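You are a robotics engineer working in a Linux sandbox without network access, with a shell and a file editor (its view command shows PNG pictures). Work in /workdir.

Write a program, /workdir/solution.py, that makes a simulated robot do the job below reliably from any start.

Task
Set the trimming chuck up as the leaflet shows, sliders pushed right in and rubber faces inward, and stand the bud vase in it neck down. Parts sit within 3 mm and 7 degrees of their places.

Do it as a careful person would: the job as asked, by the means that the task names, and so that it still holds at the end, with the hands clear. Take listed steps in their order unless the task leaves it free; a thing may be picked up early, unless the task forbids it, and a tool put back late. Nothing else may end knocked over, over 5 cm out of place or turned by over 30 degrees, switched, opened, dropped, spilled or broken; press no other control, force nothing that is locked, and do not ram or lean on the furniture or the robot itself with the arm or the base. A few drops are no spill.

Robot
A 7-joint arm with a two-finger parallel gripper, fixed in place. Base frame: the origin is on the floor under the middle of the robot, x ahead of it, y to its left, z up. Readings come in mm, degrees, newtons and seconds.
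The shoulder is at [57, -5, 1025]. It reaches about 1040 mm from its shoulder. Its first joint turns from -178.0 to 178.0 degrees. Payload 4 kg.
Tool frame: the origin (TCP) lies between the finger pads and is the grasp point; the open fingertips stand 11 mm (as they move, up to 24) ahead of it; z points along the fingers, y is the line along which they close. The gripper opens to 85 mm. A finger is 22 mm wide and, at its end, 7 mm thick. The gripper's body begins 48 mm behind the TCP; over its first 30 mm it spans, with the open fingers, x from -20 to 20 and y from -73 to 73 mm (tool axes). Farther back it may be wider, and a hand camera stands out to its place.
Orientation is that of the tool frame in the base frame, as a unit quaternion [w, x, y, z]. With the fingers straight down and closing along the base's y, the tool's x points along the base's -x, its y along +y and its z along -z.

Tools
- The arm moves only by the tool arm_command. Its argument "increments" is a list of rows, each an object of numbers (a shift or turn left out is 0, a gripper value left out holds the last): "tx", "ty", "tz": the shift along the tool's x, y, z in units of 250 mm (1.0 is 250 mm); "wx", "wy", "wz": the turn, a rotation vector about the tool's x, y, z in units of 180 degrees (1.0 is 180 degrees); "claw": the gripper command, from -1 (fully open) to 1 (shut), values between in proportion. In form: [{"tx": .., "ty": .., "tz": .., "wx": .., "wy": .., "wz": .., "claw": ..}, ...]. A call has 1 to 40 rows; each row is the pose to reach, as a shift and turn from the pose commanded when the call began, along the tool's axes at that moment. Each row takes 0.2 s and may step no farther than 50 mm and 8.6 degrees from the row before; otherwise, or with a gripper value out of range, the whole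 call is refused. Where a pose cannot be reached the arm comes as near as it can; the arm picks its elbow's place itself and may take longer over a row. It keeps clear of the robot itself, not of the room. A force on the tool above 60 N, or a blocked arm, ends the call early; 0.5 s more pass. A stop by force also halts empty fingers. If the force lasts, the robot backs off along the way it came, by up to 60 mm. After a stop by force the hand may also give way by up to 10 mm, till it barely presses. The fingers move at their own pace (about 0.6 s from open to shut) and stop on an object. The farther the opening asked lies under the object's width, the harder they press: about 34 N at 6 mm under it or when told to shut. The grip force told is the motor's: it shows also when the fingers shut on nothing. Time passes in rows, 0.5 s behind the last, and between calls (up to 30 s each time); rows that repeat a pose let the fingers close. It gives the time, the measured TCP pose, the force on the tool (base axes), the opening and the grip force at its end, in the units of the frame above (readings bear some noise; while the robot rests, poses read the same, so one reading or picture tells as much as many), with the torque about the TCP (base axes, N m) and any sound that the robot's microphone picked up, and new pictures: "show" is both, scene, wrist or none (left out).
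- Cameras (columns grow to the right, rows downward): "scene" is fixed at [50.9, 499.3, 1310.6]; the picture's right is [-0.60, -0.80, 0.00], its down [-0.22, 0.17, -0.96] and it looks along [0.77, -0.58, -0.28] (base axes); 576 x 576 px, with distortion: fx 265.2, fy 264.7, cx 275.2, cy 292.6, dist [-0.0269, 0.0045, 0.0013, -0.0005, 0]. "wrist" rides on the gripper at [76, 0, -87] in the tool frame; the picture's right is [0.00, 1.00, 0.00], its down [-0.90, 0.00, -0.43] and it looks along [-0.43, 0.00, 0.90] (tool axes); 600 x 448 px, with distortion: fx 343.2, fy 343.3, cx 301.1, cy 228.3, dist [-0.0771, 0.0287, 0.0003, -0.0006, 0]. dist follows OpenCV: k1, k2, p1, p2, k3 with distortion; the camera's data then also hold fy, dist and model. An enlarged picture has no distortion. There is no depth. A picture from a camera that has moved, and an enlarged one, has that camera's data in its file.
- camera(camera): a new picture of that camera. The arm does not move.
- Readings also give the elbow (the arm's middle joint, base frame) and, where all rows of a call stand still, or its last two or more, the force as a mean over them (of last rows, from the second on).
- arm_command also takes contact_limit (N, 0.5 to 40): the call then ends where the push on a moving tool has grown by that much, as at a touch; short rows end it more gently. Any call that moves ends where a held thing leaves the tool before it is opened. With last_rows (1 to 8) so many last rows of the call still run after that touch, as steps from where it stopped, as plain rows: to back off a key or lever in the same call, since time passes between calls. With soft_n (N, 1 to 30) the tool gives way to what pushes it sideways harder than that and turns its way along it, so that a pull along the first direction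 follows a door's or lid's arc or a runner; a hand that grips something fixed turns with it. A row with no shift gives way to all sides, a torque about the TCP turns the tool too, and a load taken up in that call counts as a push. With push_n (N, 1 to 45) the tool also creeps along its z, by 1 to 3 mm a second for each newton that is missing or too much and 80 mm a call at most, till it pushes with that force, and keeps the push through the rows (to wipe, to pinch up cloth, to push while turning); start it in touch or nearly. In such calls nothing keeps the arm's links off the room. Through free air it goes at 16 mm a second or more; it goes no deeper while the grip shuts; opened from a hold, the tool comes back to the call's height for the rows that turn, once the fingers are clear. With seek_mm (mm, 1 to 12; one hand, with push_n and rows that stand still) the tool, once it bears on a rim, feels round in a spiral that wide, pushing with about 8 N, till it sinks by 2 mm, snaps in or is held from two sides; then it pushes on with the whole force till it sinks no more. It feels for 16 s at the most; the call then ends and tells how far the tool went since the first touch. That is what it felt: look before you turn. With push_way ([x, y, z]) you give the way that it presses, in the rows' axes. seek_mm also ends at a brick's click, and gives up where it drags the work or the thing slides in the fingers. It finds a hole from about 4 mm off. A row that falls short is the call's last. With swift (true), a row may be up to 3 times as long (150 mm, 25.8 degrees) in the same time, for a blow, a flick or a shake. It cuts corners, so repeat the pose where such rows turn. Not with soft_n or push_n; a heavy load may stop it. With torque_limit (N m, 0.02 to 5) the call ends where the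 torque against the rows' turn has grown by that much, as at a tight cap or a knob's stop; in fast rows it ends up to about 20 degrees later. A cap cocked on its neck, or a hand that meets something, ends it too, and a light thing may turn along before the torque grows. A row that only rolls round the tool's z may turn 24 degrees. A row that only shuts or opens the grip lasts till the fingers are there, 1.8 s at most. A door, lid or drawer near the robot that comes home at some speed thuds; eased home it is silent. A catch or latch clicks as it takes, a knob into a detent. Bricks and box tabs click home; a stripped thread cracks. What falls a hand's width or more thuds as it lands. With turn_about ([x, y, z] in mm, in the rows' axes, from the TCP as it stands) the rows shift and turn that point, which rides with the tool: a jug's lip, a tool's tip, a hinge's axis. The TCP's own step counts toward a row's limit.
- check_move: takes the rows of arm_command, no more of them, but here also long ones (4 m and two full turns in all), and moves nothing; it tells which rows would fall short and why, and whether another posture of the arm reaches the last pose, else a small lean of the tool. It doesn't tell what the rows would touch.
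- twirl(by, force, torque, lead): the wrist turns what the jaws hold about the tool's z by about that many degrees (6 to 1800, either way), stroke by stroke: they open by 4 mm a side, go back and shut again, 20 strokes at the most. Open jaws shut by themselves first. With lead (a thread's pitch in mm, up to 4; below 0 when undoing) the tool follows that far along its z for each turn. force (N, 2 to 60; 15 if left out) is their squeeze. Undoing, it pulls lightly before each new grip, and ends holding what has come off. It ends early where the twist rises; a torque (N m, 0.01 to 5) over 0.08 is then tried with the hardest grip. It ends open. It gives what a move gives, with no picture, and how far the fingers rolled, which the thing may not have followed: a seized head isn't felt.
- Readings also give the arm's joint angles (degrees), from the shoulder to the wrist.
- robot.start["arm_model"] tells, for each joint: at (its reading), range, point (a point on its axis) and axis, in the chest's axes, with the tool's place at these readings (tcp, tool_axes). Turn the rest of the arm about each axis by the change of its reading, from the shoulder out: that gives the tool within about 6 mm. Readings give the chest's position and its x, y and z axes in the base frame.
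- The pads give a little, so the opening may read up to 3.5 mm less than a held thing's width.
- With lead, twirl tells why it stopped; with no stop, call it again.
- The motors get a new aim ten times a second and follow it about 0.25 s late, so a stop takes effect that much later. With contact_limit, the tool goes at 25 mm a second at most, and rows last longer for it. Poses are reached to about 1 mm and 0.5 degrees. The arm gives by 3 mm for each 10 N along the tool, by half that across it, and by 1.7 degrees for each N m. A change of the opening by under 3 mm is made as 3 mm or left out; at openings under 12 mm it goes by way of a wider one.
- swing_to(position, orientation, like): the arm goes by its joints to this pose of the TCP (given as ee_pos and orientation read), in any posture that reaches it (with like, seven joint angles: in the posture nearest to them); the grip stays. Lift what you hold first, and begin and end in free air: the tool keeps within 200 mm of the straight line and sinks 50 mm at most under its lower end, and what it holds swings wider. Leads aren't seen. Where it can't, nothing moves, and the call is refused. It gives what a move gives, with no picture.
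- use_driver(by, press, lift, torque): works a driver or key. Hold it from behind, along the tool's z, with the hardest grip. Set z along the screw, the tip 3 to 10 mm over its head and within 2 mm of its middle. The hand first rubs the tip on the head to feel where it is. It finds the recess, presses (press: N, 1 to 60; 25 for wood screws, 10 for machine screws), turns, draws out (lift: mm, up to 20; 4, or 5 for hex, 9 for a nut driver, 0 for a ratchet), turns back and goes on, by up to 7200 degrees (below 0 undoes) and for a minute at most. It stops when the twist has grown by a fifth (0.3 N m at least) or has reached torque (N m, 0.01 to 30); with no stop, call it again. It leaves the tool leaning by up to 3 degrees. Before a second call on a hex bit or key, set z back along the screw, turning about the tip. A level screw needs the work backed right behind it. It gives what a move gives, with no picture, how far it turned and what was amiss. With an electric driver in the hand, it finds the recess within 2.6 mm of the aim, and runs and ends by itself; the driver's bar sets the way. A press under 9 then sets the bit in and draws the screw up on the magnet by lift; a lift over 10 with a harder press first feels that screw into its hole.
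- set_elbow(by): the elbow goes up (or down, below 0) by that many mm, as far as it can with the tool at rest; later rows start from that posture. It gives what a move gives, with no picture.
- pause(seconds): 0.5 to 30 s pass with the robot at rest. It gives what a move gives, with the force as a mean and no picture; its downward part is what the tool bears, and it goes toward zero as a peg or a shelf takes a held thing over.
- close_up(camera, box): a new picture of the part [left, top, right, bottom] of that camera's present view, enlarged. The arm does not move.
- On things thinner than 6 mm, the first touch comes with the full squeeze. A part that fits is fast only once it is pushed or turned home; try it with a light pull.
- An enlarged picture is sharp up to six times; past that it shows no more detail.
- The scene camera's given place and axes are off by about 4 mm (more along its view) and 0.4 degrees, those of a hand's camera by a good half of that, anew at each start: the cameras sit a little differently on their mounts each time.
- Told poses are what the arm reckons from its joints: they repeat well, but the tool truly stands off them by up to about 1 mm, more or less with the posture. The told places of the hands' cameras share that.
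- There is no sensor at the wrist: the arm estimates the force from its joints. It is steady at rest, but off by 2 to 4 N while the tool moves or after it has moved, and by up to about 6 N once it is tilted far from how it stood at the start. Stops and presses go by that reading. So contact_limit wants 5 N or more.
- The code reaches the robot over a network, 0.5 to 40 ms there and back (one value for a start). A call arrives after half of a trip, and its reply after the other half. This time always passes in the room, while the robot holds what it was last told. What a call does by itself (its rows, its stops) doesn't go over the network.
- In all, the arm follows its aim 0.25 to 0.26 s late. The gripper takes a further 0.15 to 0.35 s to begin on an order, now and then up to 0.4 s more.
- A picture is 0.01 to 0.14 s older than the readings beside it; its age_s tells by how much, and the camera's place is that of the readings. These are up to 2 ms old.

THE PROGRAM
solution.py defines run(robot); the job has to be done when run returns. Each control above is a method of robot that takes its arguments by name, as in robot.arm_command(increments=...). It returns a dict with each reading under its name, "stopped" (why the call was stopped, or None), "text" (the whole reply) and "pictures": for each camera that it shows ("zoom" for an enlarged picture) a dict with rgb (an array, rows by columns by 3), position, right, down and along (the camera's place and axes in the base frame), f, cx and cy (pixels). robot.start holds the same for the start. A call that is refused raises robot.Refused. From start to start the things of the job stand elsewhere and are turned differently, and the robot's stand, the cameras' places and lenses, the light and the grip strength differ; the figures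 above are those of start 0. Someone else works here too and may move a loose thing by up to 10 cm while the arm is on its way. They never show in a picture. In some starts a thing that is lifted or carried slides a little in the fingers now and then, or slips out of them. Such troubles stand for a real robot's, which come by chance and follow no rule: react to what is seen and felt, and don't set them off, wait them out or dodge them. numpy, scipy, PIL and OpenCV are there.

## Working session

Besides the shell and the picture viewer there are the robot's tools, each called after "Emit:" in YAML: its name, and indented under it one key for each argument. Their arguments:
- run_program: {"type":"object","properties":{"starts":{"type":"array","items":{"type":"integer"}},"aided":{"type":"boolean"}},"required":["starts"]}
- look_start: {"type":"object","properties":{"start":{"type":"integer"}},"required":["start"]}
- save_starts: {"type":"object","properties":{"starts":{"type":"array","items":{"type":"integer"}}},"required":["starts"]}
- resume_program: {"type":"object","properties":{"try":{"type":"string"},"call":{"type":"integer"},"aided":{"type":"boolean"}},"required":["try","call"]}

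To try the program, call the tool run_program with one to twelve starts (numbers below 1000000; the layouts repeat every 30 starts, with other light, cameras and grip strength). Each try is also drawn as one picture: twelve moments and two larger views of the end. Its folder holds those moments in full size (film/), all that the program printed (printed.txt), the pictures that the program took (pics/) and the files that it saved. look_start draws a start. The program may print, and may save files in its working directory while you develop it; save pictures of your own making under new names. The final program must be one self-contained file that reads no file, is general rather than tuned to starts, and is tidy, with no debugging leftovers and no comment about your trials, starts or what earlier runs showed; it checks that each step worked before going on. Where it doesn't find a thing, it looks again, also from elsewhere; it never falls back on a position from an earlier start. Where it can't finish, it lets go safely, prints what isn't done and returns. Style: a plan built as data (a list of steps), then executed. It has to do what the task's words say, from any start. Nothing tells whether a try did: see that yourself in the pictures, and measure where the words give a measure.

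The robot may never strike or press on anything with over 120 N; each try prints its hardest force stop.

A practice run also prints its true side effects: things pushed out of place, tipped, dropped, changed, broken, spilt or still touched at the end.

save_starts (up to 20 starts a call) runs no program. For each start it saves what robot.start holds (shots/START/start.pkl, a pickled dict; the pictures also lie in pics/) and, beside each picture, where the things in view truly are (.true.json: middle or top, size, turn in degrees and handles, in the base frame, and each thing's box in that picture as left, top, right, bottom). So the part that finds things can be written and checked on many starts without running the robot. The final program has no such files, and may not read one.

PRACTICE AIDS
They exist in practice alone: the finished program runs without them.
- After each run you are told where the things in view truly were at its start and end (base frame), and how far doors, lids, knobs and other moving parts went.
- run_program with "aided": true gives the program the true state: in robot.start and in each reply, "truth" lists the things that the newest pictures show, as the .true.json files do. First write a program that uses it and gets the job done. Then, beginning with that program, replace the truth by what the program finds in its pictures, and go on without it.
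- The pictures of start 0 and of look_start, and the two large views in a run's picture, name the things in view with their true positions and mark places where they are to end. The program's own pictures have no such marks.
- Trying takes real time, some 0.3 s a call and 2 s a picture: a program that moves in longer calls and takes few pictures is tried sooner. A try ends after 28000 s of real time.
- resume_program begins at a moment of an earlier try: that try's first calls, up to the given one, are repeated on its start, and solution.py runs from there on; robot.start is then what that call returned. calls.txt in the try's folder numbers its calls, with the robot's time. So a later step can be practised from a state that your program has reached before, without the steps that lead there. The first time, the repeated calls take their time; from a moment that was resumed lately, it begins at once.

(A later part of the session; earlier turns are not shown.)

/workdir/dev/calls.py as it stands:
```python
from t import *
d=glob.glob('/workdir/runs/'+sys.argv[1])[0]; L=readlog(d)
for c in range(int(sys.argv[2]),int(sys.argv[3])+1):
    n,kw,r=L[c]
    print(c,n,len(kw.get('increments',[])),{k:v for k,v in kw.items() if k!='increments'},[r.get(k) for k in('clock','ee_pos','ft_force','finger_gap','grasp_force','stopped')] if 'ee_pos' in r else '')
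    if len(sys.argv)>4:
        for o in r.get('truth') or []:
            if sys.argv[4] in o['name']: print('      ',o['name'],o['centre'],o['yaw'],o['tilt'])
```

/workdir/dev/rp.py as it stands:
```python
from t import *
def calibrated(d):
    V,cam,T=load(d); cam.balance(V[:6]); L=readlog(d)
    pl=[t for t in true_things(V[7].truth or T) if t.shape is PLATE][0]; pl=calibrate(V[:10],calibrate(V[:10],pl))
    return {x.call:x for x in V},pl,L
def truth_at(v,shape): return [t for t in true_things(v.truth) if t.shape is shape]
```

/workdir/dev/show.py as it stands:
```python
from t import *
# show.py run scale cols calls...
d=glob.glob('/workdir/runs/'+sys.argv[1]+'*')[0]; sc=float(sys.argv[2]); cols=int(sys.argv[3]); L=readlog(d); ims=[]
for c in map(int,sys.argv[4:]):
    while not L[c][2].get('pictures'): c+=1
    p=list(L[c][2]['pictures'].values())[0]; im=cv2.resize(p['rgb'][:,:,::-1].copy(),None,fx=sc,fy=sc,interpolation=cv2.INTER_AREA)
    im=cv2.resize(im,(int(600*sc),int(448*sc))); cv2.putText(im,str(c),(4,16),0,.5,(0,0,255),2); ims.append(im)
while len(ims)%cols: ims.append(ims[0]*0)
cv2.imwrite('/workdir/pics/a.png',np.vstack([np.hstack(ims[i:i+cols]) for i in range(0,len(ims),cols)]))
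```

```bash
cd /workdir/dev/src; sed -n 1,300p 8_job.py
```

```text
# ------------------------------------------------------------------------------------------ job

SURVEY_HEIGHT = 1120.0
ELBOW_UP = [0, 20, 0, 70, 0, 90, 0]
# Bearing, distance and pitch of the hand for pictures of the whole bench.
SURVEY = [(-14, 470, 20), (-14, 540, 35), (12, 540, 35), (12, 470, 20), (38, 470, 20), (38, 540, 35)]
WIDER_SURVEY = [(62, 540, 35), (62, 470, 20), (25, 600, 42), (0, 600, 42), (0, 420, 8), (-38, 470, 20), (-38, 540, 35)]
# Yaw and lean of the hand for pictures of one thing.
PLATE_VIEWS, PART_VIEWS, BLOCK_VIEWS = [(0, 35), (90, 0), (0, -15), (-90, 0)], [(0, 40), (90, 0), (-90, 0)], [(0, 30)]
NUDGES = [(0, 0), (0, 0), (0, 0.9), (0, -0.9), (1.4, 0), (-1.4, 0), (0, 1.8), (0, -1.8)]
PARTS = {SLIDER: 3, ROD: 3, JAW: 3, VASE: 1}
# How far a part in its place may be shifted and turned; a jaw sags inward on its rod.
PLAY = {SLIDER: (3, 0.5, 0.3, 0.2, 0.3, 1), ROD: (0.3, 0.3, 0.3, 0.7, 0.7, 1), JAW: (1.5, 1.5, 0.3, 0.7, 0.5, 1),
        VASE: (2, 2, 0.5, 0.5, 0.5, 0.01)}
JAW_SAG = turn(y=-4.5)
CHUCK = np.vstack([PLATE.corners, box(-60, 60, -60, 60, 0, 115)])


class Job:
    """What is known of the bench, and the actions on it."""

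    def __init__(self, robot):
        self.arm = Arm(robot)
        self.plate = self.block = self.ground = self.bare = self.top = None
        self.earlier = []       # views of the bench before the first rod is moved
        self.loose = []         # parts that lie about
        self.fitted = {}        # (shape, slot): pose on the plate, in the plate's frame
        self.held = None        # the part in the fingers, with its pose in the tool frame
        self.grasp = None       # how it was meant to be held
        self.width = 0          # and how wide it is there
        self.failed = []        # hand poses at which a grip or a fitting was begun and not finished

    # what is where

    @property
    def level(self):
        return self.plate.pose[2, 3]

    def on_plate(self, shape, pose):
        return Thing(shape, self.plate.pose @ pose)

    def assembly(self):
        return [self.on_plate(shape, pose) for (shape, _), pose in self.fitted.items()]

    def things(self, without=None):
        known = [self.plate] + [self.block] * (self.block is not None) + self.assembly() + self.loose
        return [t for t in known if without is None or t.shape is not without.shape or norm(t.middle - without.middle) > 1]

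    def space(self, without=None):
        return Space(self.ground, self.things(without), self.failed)

    def carried(self):
        return Thing(self.held.shape, self.arm.pose @ self.held.pose)

    def in_place(self, shape, slot):
        return (shape, slot) in self.fitted and seated(shape, slot, self.fitted[shape, slot])

    def place_for(self, shape, slot):
        """Where to lower a part: a slider into its slot's mouth, a jaw onto its rod as that leans."""
        if shape is SLIDER:
            return seat(SLIDER, slot) @ shift(SLOT_MOUTH - SLOT_HOME)
        if shape is JAW:
            off = apply(self.fitted[ROD, slot], (0, 0, 70)) - apply(seat(ROD, slot), (0, 0, 70))
            return shift(*off[:2]) @ seat(JAW, slot)
        return seat(shape, slot)

    # moving

    def travel(self, goal):
        if self.ground is None:
            return self.arm.follow([within_reach(pose) for pose in between(self.arm.aim, goal) + [goal]])
        load = np.zeros((0, 3))
        if self.held:
            load = apply(self.held.pose, np.vstack([self.held.shape.corners, self.held.shape.points[::4]]))
        else:
            self.arm.keep_elbow_up(self.arm.aim[2, 3] > self.level + 200)
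        self.arm.follow(self.space().route(self.arm.aim, goal, self.arm.gap, load))
        self.check_hold()

    def rise(self, height):
        self.arm.follow([within_reach(pose) for pose in between(self.arm.aim, shift(z=height) @ self.arm.aim, 30)])

    def check_hold(self):
        if self.held and self.arm.gap < self.width - 4:
            raise Trouble(f'the {self.held.shape.name} is no longer in the fingers')

    # looking

    def sweep(self, stations):
        views = []
        for bearing, distance, pitch in stations:
            self.travel(turn(z=bearing) @ shift(distance, 0, SURVEY_HEIGHT) @ DOWN @ turn(y=pitch))
            views.append(self.arm.picture())
        return views

    def views_of(self, points, stations):
        """Enlarged pictures of these points from several sides."""
        views, middle, space = [], (points.min(0) + points.max(0)) / 2, self.space()
        for yaw, lean in stations:
            leans = sorted(range(-20, 60, 5), key=lambda other: abs(other - lean))
            poses = (looking_at(middle, 330, yaw, other) for other in leans)
            pose = next((pose for pose in poses if space.site_cost(pose, 70, 0) < np.inf), None)
            if pose is not None:
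                self.travel(pose)
                views.append(self.arm.close_up(points))
        return views

    def map_obstacles(self, views, close=()):
        """Notes the heights of what is not part of the job; gives the region where parts may lie."""
        self.bare, self.top = table_top(views, self.plate)
        leaflets = leaflet_heights(views, self.level, self.top)
        others = other_heights(views, close, self.level, self.top, self.things())
        self.ground = np.float32(self.level) + np.where(leaflets > 0, leaflets, others)
        return self.top & (leaflets == 0) & (norm(CELL_PLACES - self.plate.middle[:2], axis=2) < 480)

    def survey(self):
        """Finds the plate, what is on it, the loose parts and the obstacles."""
        known = self.plate
        self.arm.grip(85)
        views = self.sweep(SURVEY)
        if known is None:
            self.arm.camera.balance(views)
        levels = range(660, 821, 10) if known is None else [self.level]
        plate = find_plate(views, levels)
        if plate is None:
            views += self.sweep(WIDER_SURVEY)
            plate = find_plate(views, levels)
        if plate is None:
            raise Trouble('the chuck plate is not in sight')
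        outward = (plate.middle - SHOULDER if known is None else known.pose[:3, 0])
        self.plate = Thing(PLATE, max((plate.pose @ like for like in PLATE.likes), key=lambda pose: pose[:3, 0] @ outward))
        self.map_obstacles(views)
        close = self.views_of(apply(self.plate.pose, CHUCK), PLATE_VIEWS)
        for _ in range(3 if known is None else 0):
            self.plate = calibrate(views + close, self.plate)
        self.inspect(close)
        if not self.gather(views, close):
            views += self.sweep(WIDER_SURVEY)
            self.gather(views, close)
        self.map_obstacles(views, close)
        trace('survey', self.level, *self.things())

    def gather(self, views, close):
        """Finds the loose parts; tells whether all that are needed were found."""
        self.loose, self.block = [], None
        region = self.map_obstacles(views)

        def missing(shape):
            return max(0, PARTS[shape] - sum(thing.shape is shape for thing in self.things()))

        self.block = next(iter(find_standing(views, BLOCK, 1, self.level, region, self.things())), None)
        if self.block and missing(ROD):
            near = self.views_of(apply(self.block.pose, box(-65, 65, -30, 30, 0, 80)), BLOCK_VIEWS) or views
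            self.block = refine(near, self.block, (3, 1.5))
            rods = [Thing(ROD, self.block.pose @ hole) for hole in BLOCK_HOLES]
            trace('rods', np.array([10 * support(near, ROD, rod.pose, [self.block]) for rod in rods]))
            self.loose = [rod for rod in rods if support(near, ROD, rod.pose, [self.block]) > 0.6]
        for shape in filter(missing, (SLIDER, JAW, VASE)):
            self.loose += find_standing(views, shape, missing(shape), self.level, region, self.things())
        for view in views + close:
            view.compare(self.earlier, self.level + PLATE_TOP)
        for shape in filter(missing, (VASE, JAW, SLIDER, ROD)):
            for thing in self.find_fallen(views, close, shape, missing(shape), region):
                pose = inv(self.plate.pose) @ thing.pose
                slot = next((slot for slot in range(PARTS[shape]) if seated(shape, slot, pose)), None)
                if slot is None:
                    self.loose.append(thing)
                else:
                    self.fitted[shape, slot] = seat(shape, slot)
        return not any(map(missing, PARTS))

    def find_fallen(self, views, close, shape, count, region):
        """Up to count parts that have come to lie in any way; the views taken to check them are added to close."""
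        others, scored = self.things(), []
        for guesses in guess_fallen(views + close[:len(PLATE_VIEWS)], shape, count + 3, self.plate, region, others):
            points = np.vstack([apply(guess.pose, shape.corners) for guess, _ in guesses])
            near = self.views_of(np.vstack([points - 25, points + 25]), PART_VIEWS)
            close += near
            score, thing = closest_fit(near or views, guesses, others)
            trace('closer', len(near), score, thing)
            if all(norm(thing.middle - other.middle) > 9 for other in others if other.shape is shape):
                scored.append((score, thing))
            if len(distinct(scored, count, 0.78)) == count:
                break
        return distinct(scored, count, 0.66 if shape is ROD else 0.58)

    def measure(self, views, shape, slot):
        """Fits a part to its place, a slider anywhere along its slot; gives a score and its pose on the plate."""
        pose, others = seat(shape, slot) @ (JAW_SAG if shape is JAW else np.eye(4)), [self.plate] + self.assembly()
        others += [self.on_plate(SLIDER, seat(SLIDER, slot))] * (shape is ROD)
        ignored = screens(views, others)
        if shape is SLIDER:
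            pose = max((pose @ shift(x) for x in range(0, 56, 2)),
                       key=lambda pose: overlap(views, self.on_plate(SLIDER_HEAD, pose), ignored))
        thing = self.on_plate(shape, pose)
        thing = refine(views, thing, (2.5, 1.5, 1), others, PLAY[shape], thing.pose)
        if shape is SLIDER:
            ignored = [screen | (view.cover([thing]) > view.cover([Thing(SLIDER_HEAD, thing.pose)]))
                       for view, screen in zip(views, ignored)]
        return likeness(views, thing, others, ignored), inv(self.plate.pose) @ thing.pose

    def inspect(self, views):
        """Finds out, from the top down, which parts are on the plate."""
        self.plate, expected, self.fitted = refine(views, self.plate, (4, 2, 1), self.assembly()), self.fitted, {}
        for shape, slot in [(VASE, 0)] + list(product((JAW, ROD, SLIDER), range(3))):
            score, pose = self.measure(views, shape, slot)
            trace('inspect', shape.name, slot, score, apply(inv(seat(shape, slot)) @ pose, shape.middle) - shape.middle, rotvec(inv(seat(shape, slot)) @ pose)) if score > 0.35 else 0
            if score > (0.48 if (shape, slot) in expected else 0.62):
                self.fitted[shape, slot] = pose
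            elif (JAW, slot) in self.fitted:
                self.fitted[shape, slot] = seat(shape, slot)

    def look_again(self, thing):
        """A close look at a part before it is taken; gives it as it lies now."""
        shape, others = thing.shape, [o for o in self.things(thing) if norm(o.middle - thing.middle) < 150]
        in_block = shape is ROD and self.block is not None and thing.upright and norm(thing.middle - self.block.middle) < 60
        around = apply(self.block.pose, BLOCK.corners) if in_block else thing.middle + box(*(-1, 1) * 3) * (shape.radius * 0.6 + 8)
        views = [self.arm.close_up(np.vstack([around, apply(thing.pose, shape.corners)]))]
        if in_block:
            block = refine(views, self.block, (5, 3, 1.5, 1), [o for o in self.loose if o.shape is ROD])
            thing = Thing(ROD, block.pose @ inv(self.block.pose) @ thing.pose)
            thing = refine(views, thing, (1, 0.7), [block], (0.3, 0.3, 0.01, 0.01, 0.01, 0.5))
            score = min(support(views, ROD, thing.pose, [block]), overlap(views, block))
        else:
            thing = refine(views, thing, (4, 2, 1, 0.7), others, (5, 5, 0.3, 0.05, 0.05, 10))
            score = likeness(views, thing, others)
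        trace('look', score, thing)
        if score < 0.55:
            raise Trouble(f'the {shape.name} is not where it was seen')
        return thing

    def look_at_hold(self, lifted=True):
        """Finds how the part sits in the fingers: off to a side when just gripped, maybe slid down once lifted."""
        start, tool = self.carried(), self.arm.pose
        views = [self.arm.close_up(np.vstack([apply(shift(z=up) @ start.pose, start.shape.corners) for up in (3, -8)]))]
        level = np.cross(tool[:3, 1], (0, 0, 1))
        level /= norm(level)
        pivot = frame(np.c_[level, tool[:3, 1], np.cross(level, tool[:3, 1])], apply(tool, (0, 0, 12)))
        for swing in (1, 0.1):      # a tilt too small to be sure of counts as none
            spread = (0.2, 1, 4, 0.1, swing, 0.2) if lifted else (1.5, 1.5, 0.05, 0.1, 0.1, 0.2)
            fits = [refine(views, Thing(start.shape, shift(z=-down) @ start.pose), (3, 1.5, 0.7), (), spread, pivot)
                    for down in ((0, 3, 6, 9, 12) if lifted else (0,))]
            scores = [support(views, fit.shape, fit.pose) - 0.01 * norm(fit.middle - start.middle) for fit in fits]
            best = fits[np.argmax(scores)]
            if not lifted or apart(best.pose, start.pose)[1] > 1.5:
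                break
        trace('hold' if lifted else 'ref', max(scores), (best.middle - start.middle) @ pivot[:3, :3], rotvec(inv(tool) @ best.pose @ inv(self.held.pose))[1], best)
        if max(scores) < 0.45:
            raise Trouble(f'the {start.shape.name} does not sit well in the fingers')
        self.held = Thing(start.shape, inv(tool) @ best.pose)

    def look_at_plate(self):
        """Measures the plate from where the hand is; gives the picture."""
        others = self.assembly() + ([self.carried()] if self.held else [])
        views = [self.arm.close_up(apply(self.plate.pose, CHUCK))]
        plate = refine(views, self.plate, (4, 2, 1), others, (5, 5, 0.3, 0.01, 0.01, 3))
        score = support(views, PLATE, plate.pose, others)
        trace('plate', score, plate.middle - self.plate.middle, rotvec(inv(self.plate.pose) @ plate.pose)[2])
        if score < 0.5:
            raise Trouble('the plate is not where it was seen')
        self.plate = plate
        return views

    def confirm(self, shape, slot):
        """Checks that the part just let go is in its place: from here, and if in doubt from all sides."""
        self.fitted.pop((shape, slot), None)
        score, pose = self.measure(self.look_at_plate(), shape, slot)
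        trace('confirm', slot, score, apply(inv(seat(shape, slot)) @ pose, shape.middle) - shape.middle, rotvec(inv(seat(shape, slot)) @ pose), self.on_plate(shape, pose))
        if score > 0.62 and seated(shape, slot, pose):
            self.fitted[shape, slot] = pose
        else:
            self.inspect(self.views_of(apply(self.plate.pose, CHUCK), PLATE_VIEWS))
        if not self.in_place(shape, slot):
            raise Trouble(f'the {shape.name} is not seen in its place')

    # choosing

    def parks(self, shape):
        """The poses in which a part may be set down on the table; a held one also as it is now turned."""
        spot = self.space().parking(shape, self.bare, self.level, self.plate.middle)
        rests = shape.rests + ([shape.laid(frame(self.carried().pose[:3, :3]))] if self.held else [])
        return [Thing(shape, spot @ yaw @ rest) for rest in rests for yaw in yaws(12)]

    def placing_costs(self, goal, grasps):
        space = self.space()
        costs = space.sites(goal, grasps, VASE_HOVER if goal.shape is VASE else PLACE_HOVER)[0]
        if goal.shape is SLIDER:
            home = Thing(SLIDER, goal.pose @ shift(SLOT_HOME - SLOT_MOUTH))
            costs = np.maximum(costs, space.sites(home, grasps, PLACE_HOVER)[0])
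        return costs

    def choose(self, goal):
        """The best way to bring one of the loose parts to the goal, if need be by way of the table."""
        shape, space = goal.shape, self.space()
        grasps, parts = grasps_of(shape), [thing for thing in self.loose if thing.shape is shape]
        if not parts:
            raise Trouble(f'no loose {shape.name} is in sight')
        parts = [part for part in parts if norm((part.middle - self.plate.middle)[:2]) < PLATE_RADIUS + 10] or parts
        own = np.array([grasp.cost for grasp in grasps])
        picks = [self.space(part).sites(part, grasps, PICK_HOVER) for part in parts]
```

```bash
cd /workdir/dev/src; sed -n 300,600p 8_job.py
```

```text
        picks = [self.space(part).sites(part, grasps, PICK_HOVER) for part in parts]
        taking = np.array([costs for costs, _ in picks]) + own
        direct = onward = self.placing_costs(goal, grasps)
        parks, parking = [], np.zeros((0, len(grasps)))
        if (taking + direct).min() > 6:
            parks = self.parks(shape)
            sites = np.array([space.sites(park, grasps, PICK_HOVER)[0] for park in parks])
            for _ in range(3):
                parking = sites + (sites + own + onward).min(1, keepdims=True) + 2
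                onward = np.minimum(direct, parking.min(0))
        if (taking + onward).min() == np.inf:
            return self.way_out(parts)
        part, grasp = np.unravel_index((taking + onward).argmin(), taking.shape)
        park = parks[parking[:, grasp].argmin()] if onward[grasp] < direct[grasp] else None
        trace('choose', parts[part].middle, 'cost', taking[part, grasp], onward[grasp], 'width', grasps[grasp].width, 'lean', np.degrees(np.arccos(np.clip(-grasps[grasp].pose[2, 2], -1, 1))), park and park.middle)
        return Move(Thing(shape, picks[part][1][grasp]), grasps[grasp], park is None, park)

    def way_out(self, parts):
        """A rough grip by which a hemmed-in part can be brought into the open; None if there is none."""
        best = np.inf, None
        for part in parts:
            space = self.space(part)
            for grasp in rough_grasps(part):
                cost = grasp.cost + space.site_cost(part.pose @ grasp.pose, grasp.width, PICK_HOVER)
                if cost < best[0]:
                    best = cost, Move(part, grasp, False)
        trace('way out', best[0], best[1] and best[1].grasp.width, best[1] and best[1].grasp.cost)
        return best[1] if best[0] < 6 else None

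    def pose_for(self, goals, hover):
        """Of the goals for the held part, and their like poses, the one that suits the hand best."""
        space, grasp = self.space(), self.grasp
        options = [(goal.pose @ like, 2.0 * (not goal.upright)) for goal in goals for like in goal.shape.likes]
        for room in (FINGER_ROOM, 0, -20):
            costs = [cost + space.site_cost(pose @ grasp.pose, grasp.width, hover, room)
                     + 0.002 * apart(pose @ grasp.pose, self.arm.aim)[1] for pose, cost in options]
            if min(costs) < np.inf:
                return options[np.argmin(costs)][0]
        raise Trouble(f'the {self.held.shape.name} cannot be set down with this grip')

    # handling

    def take(self, thing, grasp):
        """Grips a part, after a close look at it."""
        arm, shape = self.arm, thing.shape
        self.failed.append(thing.pose @ grasp.pose)
        arm.grip(grasp.width + OPENING)
        self.travel(shift(z=PICK_HOVER) @ thing.pose @ grasp.pose)
        hand = self.look_again(thing).pose @ grasp.pose
        arm.go(shift(z=PICK_HOVER - 10) @ hand)
        for _ in range(2):
            if arm.aim[2, 3] > hand[2, 3] + 1:
                arm.feel((0, 0, hand[2, 3] - arm.aim[2, 3]), 7)
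        if arm.aim[2, 3] > hand[2, 3] + 3:
            raise Trouble(f'the fingers met something on their way to the {shape.name}')
        arm.grip(0)
        trace('gripped', arm.gap, arm.pose[:3, 3] - hand[:3, 3])
        if not min(shape.holds[0][1], grasp.width) - 3.5 < arm.gap < grasp.width + 3.5:
            raise Trouble(f'the fingers missed the {shape.name}')
        self.failed.pop()
        self.loose = [other for other in self.loose if other in self.things(thing)]
        slip = (hand[:3, 3] - arm.pose[:3, 3]) @ hand[:3, :3] * (1, 0, 1)
        self.held, self.grasp, self.width = Thing(shape, shift(*slip) @ inv(grasp.pose)), grasp, round(arm.gap)

    def lower(self, pose):
        """Lowers the held part to a pose, till it bears; tells whether it got there."""
        hand = pose @ inv(self.held.pose)
        self.arm.go(shift(z=self.arm.aim[2, 3] - hand[2, 3] - 4) @ hand)
        touched = self.arm.feel((0, 0, hand[2, 3] - 14 - self.arm.aim[2, 3]), 7)
        self.check_hold()
        trace('lowered', touched, self.arm.pose[:3, 3] - hand[:3, 3])
        return touched and abs(self.arm.pose[2, 3] - hand[2, 3]) < 7

    def let_go(self):
        self.arm.grip(self.width + OPENING)
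        self.held = None
        self.rise(PICK_HOVER)

    def set_aside(self, park=None):
        """Sets the held part down on the table."""
        shape = self.held.shape
        pose = self.pose_for([park] if park else self.parks(shape), PICK_HOVER)
        self.travel(shift(z=PLACE_HOVER) @ pose @ inv(self.held.pose))
        if not self.arm.feel((0, 0, -PLACE_HOVER - 20), 7):
            raise Trouble(f'the {shape.name} does not bear on the table')
        self.loose.append(Thing(shape, pose))
        self.let_go()

    def fetch(self, shape, place):
        """Takes a part so that it can go to a place on the plate."""
        for _ in range(4):
            move = self.choose(self.on_plate(shape, place))
            if move is None:
                self.drag_out(shape)
                raise Trouble(f'a {shape.name} was hemmed in and had to be drawn out')
            self.take(move.thing, move.grasp)
            if move.direct:
                self.look_at_hold(lifted=False)
            self.rise(PICK_HOVER)
            self.check_hold()
            if move.direct:
                return
            self.set_aside(move.park)
        raise Trouble(f'no good grip on the {shape.name} was found')

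    def insert(self, place):
        """Lowers the held part to a place on the plate, looking anew whenever it sticks."""
        shape = self.held.shape
        hover = shift(z=VASE_HOVER if shape is VASE else PLACE_HOVER)
        like = inv(self.plate.pose @ place) @ self.pose_for([self.on_plate(shape, place)], hover[2, 3])
        self.failed.append(self.plate.pose @ place @ like @ inv(self.held.pose))
        self.travel(hover @ self.failed[-1])
        for nudge in NUDGES:
            for _ in range(3):
                self.look_at_plate()
                self.look_at_hold()
                above = hover @ self.plate.pose @ place @ like @ inv(self.held.pose)
                if max(apart(above, self.arm.aim)) < 5:
                    break
                self.arm.go(above)
            if self.lower(self.plate.pose @ place @ shift(*nudge) @ like):
                self.failed.pop()
                return
            self.rise(above[2, 3] - self.arm.aim[2, 3])
        raise Trouble(f'the {shape.name} does not go into its place')

    def push_home(self, slot):
        """Pushes the held slider along its slot till it meets the hub."""
        home = self.plate.pose @ seat(SLIDER, slot)
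        outward = home[:3, 0]

        def way_left():
            return (self.carried().middle - home[:3, 3]) @ outward

        for easing in ((0, 0, 1.0), (3, 0.7, 0.5), (3, -1.4, 0.5), (3, 0.7, -1.5)):
            self.arm.go(shift(*home[:3, :3] @ easing) @ self.arm.aim)
            self.arm.feel(-outward * (way_left() + 6), 8)
            trace('pushed', way_left())
            if way_left() < 3:
                break
        strained = (self.arm.pose[:3, 3] - self.arm.aim[:3, 3]) @ outward
        self.arm.go(shift(*outward * (strained - 1)) @ self.arm.aim)

    def shove(self, slot):
        """Pushes a slider that is already in its slot right in, with the shut fingers."""
        slider, space = self.on_plate(SLIDER, self.fitted[SLIDER, slot]), self.space()
        way = self.on_plate(SLIDER, seat(SLIDER, slot)).middle - slider.middle
        hands = [slider.pose @ pose for pose in shoves()]
        costs = [space.site_cost(hand, 0, PICK_HOVER) + strain(shift(*way) @ hand) for hand in hands]
        if min(costs) == np.inf:
            raise Trouble('the slider cannot be reached in its slot')
        trace('shove', min(costs), way)
        self.arm.grip(0)
        self.travel(shift(z=PICK_HOVER) @ hands[np.argmin(costs)])
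        if self.arm.feel((0, 0, -PICK_HOVER), 7):
            raise Trouble('the fingers met something on their way behind the slider')
        self.arm.feel(-slider.pose[:3, 0] * (norm(way) + 28), 8)
        self.arm.go(shift(*slider.pose[:3, 0] * 8) @ self.arm.aim)
        self.rise(PICK_HOVER)

    def drag_out(self, shape):
        """Draws a hemmed-in part into the open, with the shut fingertips pressed lightly on its top."""
        drags = [self.space(part).drag(part, self.top) for part in self.loose if part.shape is shape]
        cost, hand, way = min(drags, key=lambda drag: drag[0])
        if hand is None:
            raise Trouble(f'no {shape.name} can be reached')
        trace('drag', cost, way, hand[:3, 2])
        self.arm.grip(0)
        self.travel(shift(z=PLACE_HOVER) @ hand)
        if self.arm.feel((0, 0, -PLACE_HOVER - 4), 5):
            self.arm.wipe(way, 6)

    def free_hand(self):
        """Sets down what is still held, and lifts the hand clear."""
        arm = self.arm
        if self.plate is None:
            self.rise(SURVEY_HEIGHT - arm.aim[2, 3])
            return arm.swing(shift(480, 0, SURVEY_HEIGHT) @ DOWN, ELBOW_UP)
        if self.held and arm.gap < self.width - 4:
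            self.held = None
        if not self.held and arm.gap > 3:
            arm.grip(arm.gap + 8)
        self.rise(np.clip(self.level + 240 - arm.aim[2, 3], 0, PICK_HOVER))
        if self.held:
            self.set_aside()

    # the steps

    def slide_in(self, shape, slot):
        """Lowers a slider into its slot's mouth and pushes it right in."""
        if (shape, slot) in self.fitted:
            return self.shove(slot)
        self.fetch(shape, self.place_for(shape, slot))
        self.insert(self.place_for(shape, slot))
        self.push_home(slot)
        self.let_go()

    def stand_rod(self, shape, slot):
        """Stands a rod in its slider; pictures taken beforehand help to find it, should it fall."""
        if not self.earlier:
            self.arm.grip(85)
            self.earlier = self.sweep(SURVEY) + self.views_of(apply(self.plate.pose, CHUCK), PLATE_VIEWS)
        self.set_on(shape, slot)

    def set_on(self, shape, slot):
        """Lowers a part into its place from above; one that sits there badly is taken off first."""
        if (shape, slot) in self.fitted:
            self.loose.append(self.on_plate(shape, self.fitted.pop((shape, slot))))
        self.fetch(shape, self.place_for(shape, slot))
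        self.insert(self.place_for(shape, slot))
        self.let_go()


# ----------------------------------------------------------------------------------------- plan

class Step(NamedTuple):
    words: str
    action: Callable
    part: Shape
    slot: int


PLAN = [
    *(Step(f'push slider {slot + 1} right in', Job.slide_in, SLIDER, slot) for slot in range(3)),
    *(Step(f'stand a rod in slider {slot + 1}', Job.stand_rod, ROD, slot) for slot in range(3)),
    *(Step(f'put a jaw on rod {slot + 1}, rubber face inward', Job.set_on, JAW, slot) for slot in range(3)),
    Step('stand the vase neck down between the jaws', Job.set_on, VASE, 0),
]
ROUNDS = 14         # each trouble starts a new round, with a new look at the whole bench


def pending(job):
    return [step for step in PLAN if not job.in_place(step.part, step.slot)]


def work(job):
    """Looks at the bench, does the steps that are open, checking each, and looks at the result."""
    job.free_hand()
    job.survey()
    for step in pending(job):
        trace('STEP', step.words)
        step.action(job, step.part, step.slot)
        job.confirm(step.part, step.slot)
    job.arm.grip(85)
    job.inspect(job.views_of(apply(job.plate.pose, CHUCK), PLATE_VIEWS))
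    if pending(job):
        raise Trouble('not all parts are seen in their places')


def run(robot):
    job = Job(robot)
    for _ in range(ROUNDS):
        try:
            work(job)
            print('Done: the chuck is set up and the vase stands in it.')
            return
        except (Trouble, robot.Refused) as trouble:
            print(f'Trouble: {trouble}.')
            trace('TROUBLE', trouble)
    try:
        job.free_hand()
    except (Trouble, robot.Refused) as trouble:
        print(f'The hand could not be freed: {trouble}.')
    print('Not done:', '; '.join(step.words for step in pending(job)))
```

```bash
cd /workdir/dev; cat ed.py build.py drop.py f6.py f5.py tr.py ev.py t.py
```

```text
import glob
def sub(old,new,count=1):
    fs=[f for f in glob.glob('/workdir/dev/src/[1-9]_*.py') if old in open(f).read()]
    assert len(fs)==1,(len(fs),old[:80]); s=open(fs[0]).read(); assert count!=1 or s.count(old)==1,(s.count(old),old[:80])
    open(fs[0],'w').write(s.replace(old,new))
def fn(name,new):
    """Replaces a function or method."""
    import re
    hit=[]
    for f in glob.glob('/workdir/dev/src/[1-9]_*.py'):
        s=open(f).read()
        for m in re.finditer(r'^( *)def %s\('%name,s,re.M): hit.append((f,s,m))
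    assert len(hit)==1,(name,len(hit)); f,s,m=hit[0]; ind=len(m[1])
    lines=s[m.start():].split('\n'); n=1
    while n<len(lines) and (not lines[n].strip() or len(lines[n])-len(lines[n].lstrip())>ind): n+=1
    while not lines[n-1].strip(): n-=1
    rest='\n'.join(lines[n:])
    open(f,'w').write(s[:m.start()]+(new.strip('\n')+'\n'+rest if new else rest.lstrip('\n')))
import glob,sys,os
D=os.path.dirname(os.path.abspath(__file__))
def source(): return ''.join(open(f).read() for f in sorted(glob.glob(D+'/src/[1-9]_*.py'))).rstrip()+'\n'
if __name__=='__main__':
    s=source()
    if 'final' not in sys.argv:
        s+=open(D+'/log.py').read()
        if len(sys.argv)>1: s+='DROPS = %r\n'%{(a.split(':')[0],int(a.split(':')[1])):float(a.split(':')[2]) for a in sys.argv[1:]}+open(D+'/drop.py').read()
    else: s=''.join(l for l in s.splitlines(True) if not l.strip().startswith('trace('))
    open(D+'/../solution.py','w').write(s); print(len(s.split('\n')),'lines')

# ---- development: lets go of some parts in mid-carry, to practise the recovery
_travel = Job.travel
_seen = {}
def _dropping(self, goal):
    if self.held:
        name = self.held.shape.name; _seen[name] = _seen.get(name, 0) + 1
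        share = DROPS.get((name, _seen[name]))
        if share is not None:
            load = apply(self.held.pose, np.vstack([self.held.shape.corners, self.held.shape.points[::4]]))
            rows = self.space().route(self.arm.aim, goal, self.arm.gap, load)
            way = np.array([norm((r[:3, 3] - goal[:3, 3])[:2]) for r in rows])
            n = int(np.argmin(abs(way - (1 - share) * way[0]))) + 1
            self.arm.follow(rows[:n]); self.arm.grip(min(85, self.width + 8)); self.arm.grip(0)
            raise Trouble('practice drop of a ' + name)
    return _travel(self, goal)
Job.travel = _dropping
_push = Job.push_home
def _short(self, slot):
    if ('short', slot + 1) in DROPS and not _seen.get(('short', slot)):
        _seen['short', slot] = 1
        out = (self.plate.pose @ seat(SLIDER, slot))[:3, 0]
        self.arm.go(shift(z=1) @ self.arm.aim); return self.arm.feel(-out * DROPS['short', slot + 1], 8)
    return _push(self, slot)
Job.push_home = _short
from f1 import *
d='/workdir/runs/'+sys.argv[1]; sol.trace0=lambda *a:None
job,W=resurvey(d,[int(sys.argv[2])])
rod=[t for t in job.loose if t.shape is ROD and abs(t.pose[2,2])<.9][0]; sp=job.space(rod)
c=cells(rod.middle).round().astype(int); w=np.s_[c[1]-50:c[1]+50,c[0]-50:c[0]+50]
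R=[]
for g in grasps_of(ROD):
    for like in ROD.likes[:8]:
        h=rod.pose@like@g.pose
        if h[2,2]>-.3 or abs(h[2,1])>.5 or strain(h)==np.inf: continue
        f,p=(apply(h,x) for x in hand_skin(10,25)); R.append((round(sp.headroom(sp.tight,f),1),round(sp.headroom(sp.fair,p),1),round(strain(h),1),round(g.cost,1),*h[:3,2].round(2),*h[:3,3].round()))
for r in sorted(set(R),key=lambda r:-min(r[0],r[1]))[:8]: print(r)
ims=[]
for h in (job.ground,sp.tight):
    im=cv2.applyColorMap(np.clip((h[w]-job.level)*2,0,255).astype(np.uint8),cv2.COLORMAP_JET); im=cv2.resize(im,None,fx=4,fy=4,interpolation=0)
    P=(cells(apply(rod.pose,ROD.corners))-c+50.5)*4; cv2.polylines(im,[cv2.convexHull(P.astype(np.int32))],True,(255,255,255))
    for o in [o for v in W[:12] for o in v.truth or [] if 'collar' in o['name']][:1]:
        u=((cells(np.array(o['centre']))-c+50.5)*4).astype(int); cv2.circle(im,tuple(u.tolist()),int(33/2.5*4),(255,255,255))
    ims.append(im[::-1])
cv2.imwrite('/workdir/pics/a.png',np.hstack(ims))
from f1 import *
# plan after the nth practice drop
for a in sys.argv[1:]:
    run,n=a.split(':'); d='/workdir/runs/'+run; calls=[int(l.split()[0]) for l in open(d+'/trace.txt') if 'TROUBLE' in l and 'practice' in l]
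    tr=sol.trace0; sol.trace0=lambda *a:None
    job,W=resurvey(d,calls[:int(n)]); sol.trace0=tr
    job.loose=[t for t in job.loose if t.shape is not ROD or not t.upright]; print([terr(t,W[:12]) for t in job.loose if t.shape is ROD])
    for slot in range(3):
        if (ROD,slot) not in job.fitted:
            t0=time.time()
            try: m=job.choose(job.on_plate(ROD,seat(ROD,slot))); print(slot,m.direct,(m.thing.pose@m.grasp.pose)[:3,2],m.grasp.cost,m.park and m.park.pose[2,2],'%.1f s'%(time.time()-t0))
            except Trouble as e: print(slot,e)
import sys,glob,re
# tr.py run [from call] : compact trace
for d in sorted(glob.glob('/workdir/runs/'+sys.argv[1])):
    print('==',d.split('/')[-1]); a=int(sys.argv[2]) if len(sys.argv)>2 else 0; skip=sys.argv[3].split(',') if len(sys.argv)>3 else []
    for l in open(d+'/trace.txt'):
        w=l.split()
        if int(w[0])>=a and w[1] not in skip:
            l=re.sub(r'(\w)\w*-true\[(\S+) (\S+) (\S+)\]',lambda m:'%s%.1f'%(m[1],sum(float(x)**2 for x in m.groups()[1:])**.5),l).replace(' t0/0','')
            print(l.rstrip()[:200])
from t import *
# final true errors of aided runs, relative to the plate
for d in sorted(sum((glob.glob('/workdir/runs/'+a+'*') for a in sys.argv[1:]),[]),key=lambda d:(d.split('_start')[0],int(d.split('start')[1]))):
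    T=[]
    with open(d+'/log.pkl','rb') as f:
        R=[]
        while True:
            try: R.append(pickle.load(f)[2].get('truth'))
            except EOFError: break
    for t in [t for t in R if t][::-1][:8]:
        for o in t:
            if o['name'] in NAMES and not any(q['name']==o['name'] and norm(np.subtract(q['centre'],o['centre']))<9 for q in T): T.append(o)
    pl=[o for o in T if o['name']=='chuck plate'][0]; P=shift(*pl['centre'][:2],740)@turn(z=pl['yaw']+30); out=[]; worst=0
    for s in (SLIDER,ROD,JAW,VASE):
        for k in range(1 if s is VASE else 3):
            g=P@seat(s,k); m=apply(g,s.middle); c=[o for o in T if NAMES[o['name']] is s]
            if not c: out.append('?'); continue
            o=min(c,key=lambda o:norm(o['centre']-m)); per={SLIDER:180,ROD:90,JAW:360,VASE:1e-9}[s]
            yaw=(o['yaw']-heading(g[:,0])+per/2)%per-per/2
            out.append('%s%.1f/%d%s'%(s.name[0],norm(o['centre']-m),o['tilt'],'y%.0f'%yaw if abs(yaw)>1.5 else ''))
    print(os.path.basename(d),len(R),*out,'| troubles',open(d+'/trace.txt').read().count('TROUBLE'))
import sys,os,pickle,glob,time
sys.path.insert(0,os.path.dirname(os.path.abspath(__file__)))
import build
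open('/workdir/dev/sol.py','w').write(build.source())
from sol import *
import sol
from mont import mont
np.set_printoptions(suppress=True,linewidth=200,precision=2,legacy='1.25')
def readlog(d):
    L=[]
    with open(d+'/log.pkl','rb') as f:
        while True:
            try: n,kw,r=pickle.load(f)
            except (EOFError,pickle.UnpicklingError): break
            for p in (r.get('pictures') or {}).values(): p['rgb']=cv2.imdecode(p['rgb'],1)
            L.append((n,kw,r))
    return L
def tool(r):
    w,x,y,z=r['orientation']; return frame(Rotation.from_quat([x,y,z,w]).as_matrix(),r['ee_pos'])
NAMES={'chuck plate':PLATE,'chuck slider':SLIDER,'square rod':ROD,'chuck jaw':JAW,'rod block':BLOCK,'upturned bud vase':VASE}
def true_things(T):
    out=[]
    for o in T:
        s=NAMES.get(o['name'])
        if s: out.append(Thing(s,shift(*o['centre'][:2],o['foot_top_z'][0])@turn(z=o['yaw']+(30 if s is PLATE else 0))))
    return out
def load(d):
    L=readlog(d); r=L[0][2]; cam=Camera(inv(tool(r))@picture_pose(r['pictures']['wrist'])); V=[]; truth={}; last=r
    for i,(n,kw,r) in enumerate(L):
        if 'ee_pos' in r: last=r
        for o in r.get('truth') or []: truth[(o['name'],*(np.array(o['centre'])//1))]=o
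        if n in('camera','close_up'):
            v=View(r['pictures']['wrist' if n=='camera' else 'zoom'],tool(last),last['finger_gap'],cam); v.call=i; v.zoom=n=='close_up'; v.truth=r.get('truth'); V.append(v)
    T=[]
    for o in truth.values():
        if not any(q['name']==o['name'] and norm(np.subtract(q['centre'],o['centre']))<4 for q in T): T.append(o)
    return V,cam,T
def bgr(v): return np.clip(v.rgb[:,:,::-1],0,255).astype(np.uint8).copy()
def draw(v,things,im=None,col=(255,0,255),sc=1):
    im=cv2.resize(bgr(v),None,fx=sc,fy=sc,interpolation=cv2.INTER_CUBIC) if im is None else im
    for t in things:
        P,_=v.visible(t.shape,t.pose,[o for o in things if o is not t])
        for u in v.project(apply(t.pose,P))[0]:
            u=(u+.5)*sc-.5; cv2.circle(im,(int(round(u[0])),int(round(u[1]))),0 if sc==1 and not v.zoom else 1,col,-1)
    return im
def maskim(v):
    im=np.full(v.rgb.shape,90,np.uint8)
    for k,c in dict(dark=(0,0,0),green=(0,150,0),pale=(255,255,0),wood=(0,255,255),orange=(0,100,255),blue=(255,0,0)).items(): im[v.masks[k]]=c
    im[~v.open]=im[~v.open]//2+np.array([100,0,100],np.uint8)
    return im
SURV=sorted(glob.glob('/workdir/runs/014_*'))

def _trace(*a):
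    def f(x):
        if isinstance(x, np.ndarray): return '[' + ' '.join('%.1f' % v for v in x.ravel()) + ']'
        return '%.2f' % x if isinstance(x, (float, np.floating)) else str(x)
    if sol.VERB: print('   ',*map(f,a))
sol.trace=_trace; sol.VERB=True
class End(Exception): pass
class Replay:
    """Gives back the logged pictures in order, with the readings that went with them."""
    class Refused(Exception): pass
    def __init__(s,d): s.L=readlog(d); s.start=s.L[0][2]; s.i=0; s.last=s.start
    def __getattr__(s,name):
        def call(**kw):
            if s.i+1>=len(s.L): raise End()
            if name in('camera','close_up'):
                while s.L[s.i+1][0] not in('camera','close_up'):
                    s.i+=1
                    if s.i+1>=len(s.L): raise End()
            elif s.L[s.i+1][0] in('camera','close_up'): return s.last
            s.i+=1; r=s.L[s.i][2]
            if 'ee_pos' in r: s.last=r
            return r
        return call
def offline(d):
    """A Job that has surveyed, from the first ten logged pictures."""
    V,cam,T=load(d); L=readlog(d)
    class R: start=L[0][2]
    job=Job(R); job.arm.camera=cam; job.arm.grip=lambda g:None; n=[0]
    def sweep(st): n[0]+=1; return V[:6] if n[0]==1 else []
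    job.sweep=sweep; job.plate_views=lambda:V[6:10]; job.survey(); job.wider=n[0]>1
    return job,V,T
```

```bash
cd /workdir/dev; cat f1.py; python3 tr.py 026_start0 0 inspect,plate,hold,ref,look,lowered,gripped,confirm,pushed,fallen | tail -50; cat ../runs/026_start0/printed.txt | tail -20
```

```text
from rp import *
def resurvey(d,after):
    """The job as after a later survey that began after that call."""
    V,cam,T=load(d); L=readlog(d)
    class R: start=L[0][2]
    job=Job(R); job.arm.camera=cam; job.arm.grip=lambda g:None; job.arm.keep_elbow_up=lambda *a:None
    STEPS=[int(l.split()[0]) for l in open(d+'/trace.txt') if ' survey ' in l]
    def feed(W):
        n=[0]; W=list(W); wide=[v for v in W[:20] if not v.zoom]
        def sweep(st): n[0]+=1; return wide[:6] if n[0]==1 else (wide[6:13] if len(wide)>=13 else [])
        def views_of(p,st):
            if len(st)==4: return W[6:10]
            if len(st)==1: return [W[10]]*W[10].zoom
            end=min([c for c in STEPS if c>W[9].call]+[1e9]); m=p.mean(0)[None]
            Z=[v for v in W[10:] if v.zoom and v.call<=end and (abs(v.project(m)[0][0]/v.size-.5)<.22).all()]
            return sorted(Z,key=lambda v:norm(v.project(m)[0][0]/v.size-.5))[:3]
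        job.sweep=sweep; job.views_of=views_of
        def tr(*a): sol.trace0(*[terr(x,W[:12]) if isinstance(x,Thing) else x for x in a])
        sol.trace=tr
    sol.VERB=False; feed(V); job.survey(); sol.VERB=True
    W=V; c=[int(l.split()[0]) for l in open(d+'/trace.txt') if 'STEP stand a rod' in l][0]
    job.earlier=[v for v in V if v.call>c][:10]
    for a in after:
        W=[v for v in V if v.call>a]; W=W[[v.zoom for v in W].index(False):]; feed(W); t0=time.time(); job.survey(); print('   time %.0f'%(time.time()-t0),[(k[0].name,k[1]) for k in job.fitted])
    return job,W
sol.trace0=sol.trace
def terr(x,W):
    T=[o for v in W for o in v.truth or [] if NAMES.get(o['name']) is x.shape]; tilt=np.degrees(np.arccos(np.clip(x.pose[2,2],-1,1)))
    if not T: return '%s@%s'%(x.shape.name,x.middle.round())
    o=min(T,key=lambda o:norm(o['centre']-x.middle)); return '%s%.1f t%.0f/%d'%(x.shape.name[0],norm(x.middle-o['centre']),tilt,o['tilt'])
if __name__=='__main__':
    job,W=resurvey(glob.glob('/workdir/runs/'+sys.argv[1])[0],list(map(int,sys.argv[2:])))
    ims=[cv2.resize(draw(v,job.things()[1:]),(400,299)) for v in W[6:9]]+[cv2.resize(v.masks['steel'].astype(np.uint8)*255,(400,299))[:,:,None].repeat(3,2) for v in (W[2],W[6],W[7])]
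    cv2.imwrite('/workdir/pics/a.png',np.vstack([np.hstack(ims[:3]),np.hstack(ims[3:])]))
489 survey 741.28 p2.0 b1.4 r1.5 r1.4 s1.7 s1.7 s2.1 j1.5 j2.1 j1.8 v1.6 r1.6 t90/90
489 STEP stand a rod in slider 3
489 way out inf None None
489 TROUBLE no rod can be reached
515 rods [1.9 2.3 5.0]
521 closer 3 0.65 r1.4 t90/90
528 closer 3 0.62 r1.4 t90/90
546 rods [4.9 2.5 2.7]
552 closer 3 0.66 r1.5 t90/90
559 closer 3 0.65 r1.4 t90/90
559 survey 741.28 p2.0 b1.5 r1.4 r1.3 s1.6 s1.8 s2.0 t1/0 j1.6 j1.8 j1.7 v2.3
559 STEP stand a rod in slider 3
559 TROUBLE no loose rod is in sight
585 rods [2.2 2.6 5.0]
591 closer 3 0.66 r1.5 t90/90
599 closer 3 0.63 r1.0 t88/90
599 survey 741.27 p2.0 b1.5 r1.5 r1.4 s1.7 s1.6 s2.0 t1/0 j1.5 j2.1 j2.0 v2.3 r1.5 t90/90
599 STEP stand a rod in slider 3
599 way out inf None None
599 TROUBLE no rod can be reached
625 rods [2.3 2.6 5.0]
631 closer 3 0.60 r1.4 t90/90
637 closer 3 0.63 r1.8 t88/90
657 rods [5.2 2.3 2.3]
663 closer 3 0.65 r1.5 t90/90
671 closer 3 0.64 r1.4 t90/90
671 survey 741.27 p2.1 b1.5 r1.4 r1.6 s1.8 s1.8 s2.1 t1/0 j1.4 j1.6 j1.8 v2.4
671 STEP stand a rod in slider 3
671 TROUBLE no loose rod is in sight
696 rods [2.3 2.0 5.1]
702 closer 3 0.63 r1.5 t90/90
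708 closer 3 0.68 r2.0 t90/90
708 survey 741.27 p2.0 b1.4 r1.4 r1.5 s1.8 s1.8 s2.0 t1/0 j1.5 j2.0 j1.8 v2.2 r2.0 t90/90
708 STEP stand a rod in slider 3
708 way out inf None None
708 TROUBLE no rod can be reached
734 rods [2.4 2.0 5.3]
740 closer 3 0.63 r1.5 t90/90
748 closer 3 0.71 r1.9 t90/90
748 survey 741.26 p2.1 b1.4 r1.6 r1.6 s1.8 s1.8 s2.2 t1/0 j1.7 j2.2 j2.0 v2.0 r1.9 t90/90
748 STEP stand a rod in slider 3
748 way out inf None None
748 TROUBLE no rod can be reached
775 rods [2.1 1.9 4.9]
781 closer 3 0.63 r1.4 t90/90
788 closer 3 0.71 r1.5 t90/90
788 survey 741.26 p2.0 b1.5 r1.5 t1/0 r1.3 s1.6 s1.6 s2.0 t1/0 j1.6 j2.1 j1.8 v2.0 r1.5 t90/90
788 STEP stand a rod in slider 3
788 way out inf None None
788 TROUBLE no rod can be reached
Trouble: practice drop of a rod.
Trouble: no rod can be reached.
Trouble: no rod can be reached.
Trouble: no rod can be reached.
Trouble: no rod can be reached.
Trouble: no rod can be reached.
Trouble: no loose rod is in sight.
Trouble: no rod can be reached.
Trouble: no loose rod is in sight.
Trouble: no rod can be reached.
Trouble: no loose rod is in sight.
Trouble: no rod can be reached.
Trouble: no rod can be reached.
Trouble: no rod can be reached.
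Not done: stand a rod in slider 3; put a jaw on rod 1, rubber face inward; put a jaw on rod 2, rubber face inward; put a jaw on rod 3, rubber face inward; stand the vase neck down between the jaws
```

```bash
cd /workdir/dev; python3 tr.py 026_start0 0 inspect,plate,hold,ref,look,lowered,gripped,confirm,pushed,fallen | head -40; python3 show.py 026_start0 0.6 3 589 590 591 ; true
```

```text
== 026_start0
 26 rods [9.4 9.1 9.5]
 26 survey 741.14 p1.8 b1.1 r1.3 r1.1 r1.4 s1.3 s1.4 s2.2 j1.5 j2.2 j1.9 v1.8
 26 STEP push slider 1 right in
 26 choose [649.7 336.1 759.1] cost 0.72 0.37 width 20 lean 15.00 None
 45 STEP push slider 2 right in
 45 choose [627.7 278.6 759.1] cost 0.00 0.00 width 20 lean 0.00 None
 64 STEP push slider 3 right in
 64 choose [801.8 268.4 759.1] cost 1.10 0.75 width 20 lean 30.00 None
 83 STEP stand a rod in slider 1
105 choose [591.7 -169.3 782.1] cost 0.37 0.37 width 10 lean 15.00 None
116 TROUBLE practice drop of a rod
141 rods [2.7 9.1 9.4]
147 closer 3 0.61 r0.7 t90/90
154 closer 3 0.71 r1.8 t89/90
154 survey 740.39 p1.2 b0.8 s1.3 s1.2 s1.6 r0.8 r0.8 j1.0 j1.9 j1.5 v2.2 r1.8 t89/90
154 STEP stand a rod in slider 1
154 choose [578.4 -98.5 781.4] cost 0.38 0.38 width 10 lean 15.00 None
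170 STEP stand a rod in slider 2
170 choose [584.7 -134.0 781.4] cost 0.00 0.00 width 10 lean 0.00 None
187 STEP stand a rod in slider 3
187 way out inf None None
187 TROUBLE no rod can be reached
212 rods [3.2 2.4 5.1]
218 closer 3 0.66 r2.4 t89/90
224 closer 3 0.68 r1.5 t90/90
224 survey 741.30 p2.0 b1.5 r1.5 r1.4 s2.0 s1.8 s2.1 t1/0 j1.6 j2.1 j1.9 v1.8 r1.5 t90/90
224 STEP stand a rod in slider 3
224 way out inf None None
224 TROUBLE no rod can be reached
251 rods [2.5 2.3 5.1]
257 closer 3 0.68 r1.4 t90/90
263 closer 3 0.63 r1.4 t90/90
263 survey 741.30 p2.1 b1.5 r1.7 t1/0 r1.8 s1.8 s2.0 s2.1 j1.6 j2.0 j2.0 v1.9 r1.4 t90/90
263 STEP stand a rod in slider 3
263 way out inf None None
263 TROUBLE no rod can be reached
288 rods [2.0 2.3 4.9]
295 closer 3 0.62 r1.4 t90/90
303 closer 3 0.65 r1.4 t90/90
```

```bash
cd /workdir/dev; python3 calls.py 026_start0 580 600
```

```text
580 arm_command 14 {} [1162.4, [704.7, 102.6, 1030.9], [-0.1, 0.7, -0.6], 85.2, 0.0, None]
581 close_up 0 {'camera': 'wrist', 'box': [132, 19, 469, 270]} 
582 arm_command 14 {} [1165.8, [701.2, 99.1, 1030.9], [0.9, 0.1, -0.3], 85.2, 0.0, None]
583 close_up 0 {'camera': 'wrist', 'box': [133, 14, 478, 271]} 
584 arm_command 14 {} [1170.6, [474.2, -105.5, 986.0], [0.5, 0.8, 1.4], 85.2, 0.0, None]
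585 close_up 0 {'camera': 'wrist', 'box': [199, 76, 399, 225]} 
586 arm_command 3 {} [1181.2, [501.7, -97.4, 959.6], [-1.1, 1.2, 0.9], 85.2, 0.0, None]
587 close_up 0 {'camera': 'wrist', 'box': [218, 99, 367, 210]} 
588 arm_command 18 {} [1185.4, [612.8, -119.0, 989.6], [-0.4, -1.4, -0.9], 85.2, 0.1, None]
589 close_up 0 {'camera': 'wrist', 'box': [212, 78, 393, 214]} 
590 arm_command 25 {} [1191.0, [612.0, -125.5, 989.2], [-0.3, 0.7, -0.4], 85.2, 0.2, None]
591 close_up 0 {'camera': 'wrist', 'box': [191, 75, 409, 239]} 
592 set_elbow 0 {'by': 200} [1193.4, [612.3, -125.8, 989.4], [-0.5, 0.4, -0.7], 85.2, 0.1, None]
593 arm_command 18 {} [1197.6, [502.5, -97.1, 949.7], [0.2, -0.3, 0.5], 85.2, 0.1, None]
594 close_up 0 {'camera': 'wrist', 'box': [220, 97, 370, 209]} 
595 arm_command 18 {} [1201.8, [614.1, -118.5, 978.7], [-1.0, 0.0, -0.3], 85.2, 0.0, None]
596 close_up 0 {'camera': 'wrist', 'box': [209, 77, 398, 218]} 
597 set_elbow 0 {'by': 200} [1203.5, [614.6, -118.8, 979.5], [0.4, 1.2, -0.3], 85.2, 0.0, None]
598 arm_command 26 {} [1209.2, [613.1, -124.8, 979.9], [0.1, 0.6, 0.5], 85.2, 0.0, None]
599 close_up 0 {'camera': 'wrist', 'box': [190, 75, 406, 236]} 
600 arm_command 1 {} [1220.5, [613.0, -125.0, 979.8], [0.1, 0.5, 0.4], 85.2, 0.1, None]
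```

```bash
cd /workdir/dev; python3 show.py 026_start0 0.6 3 587 589 591
```

```text
(no output)
```

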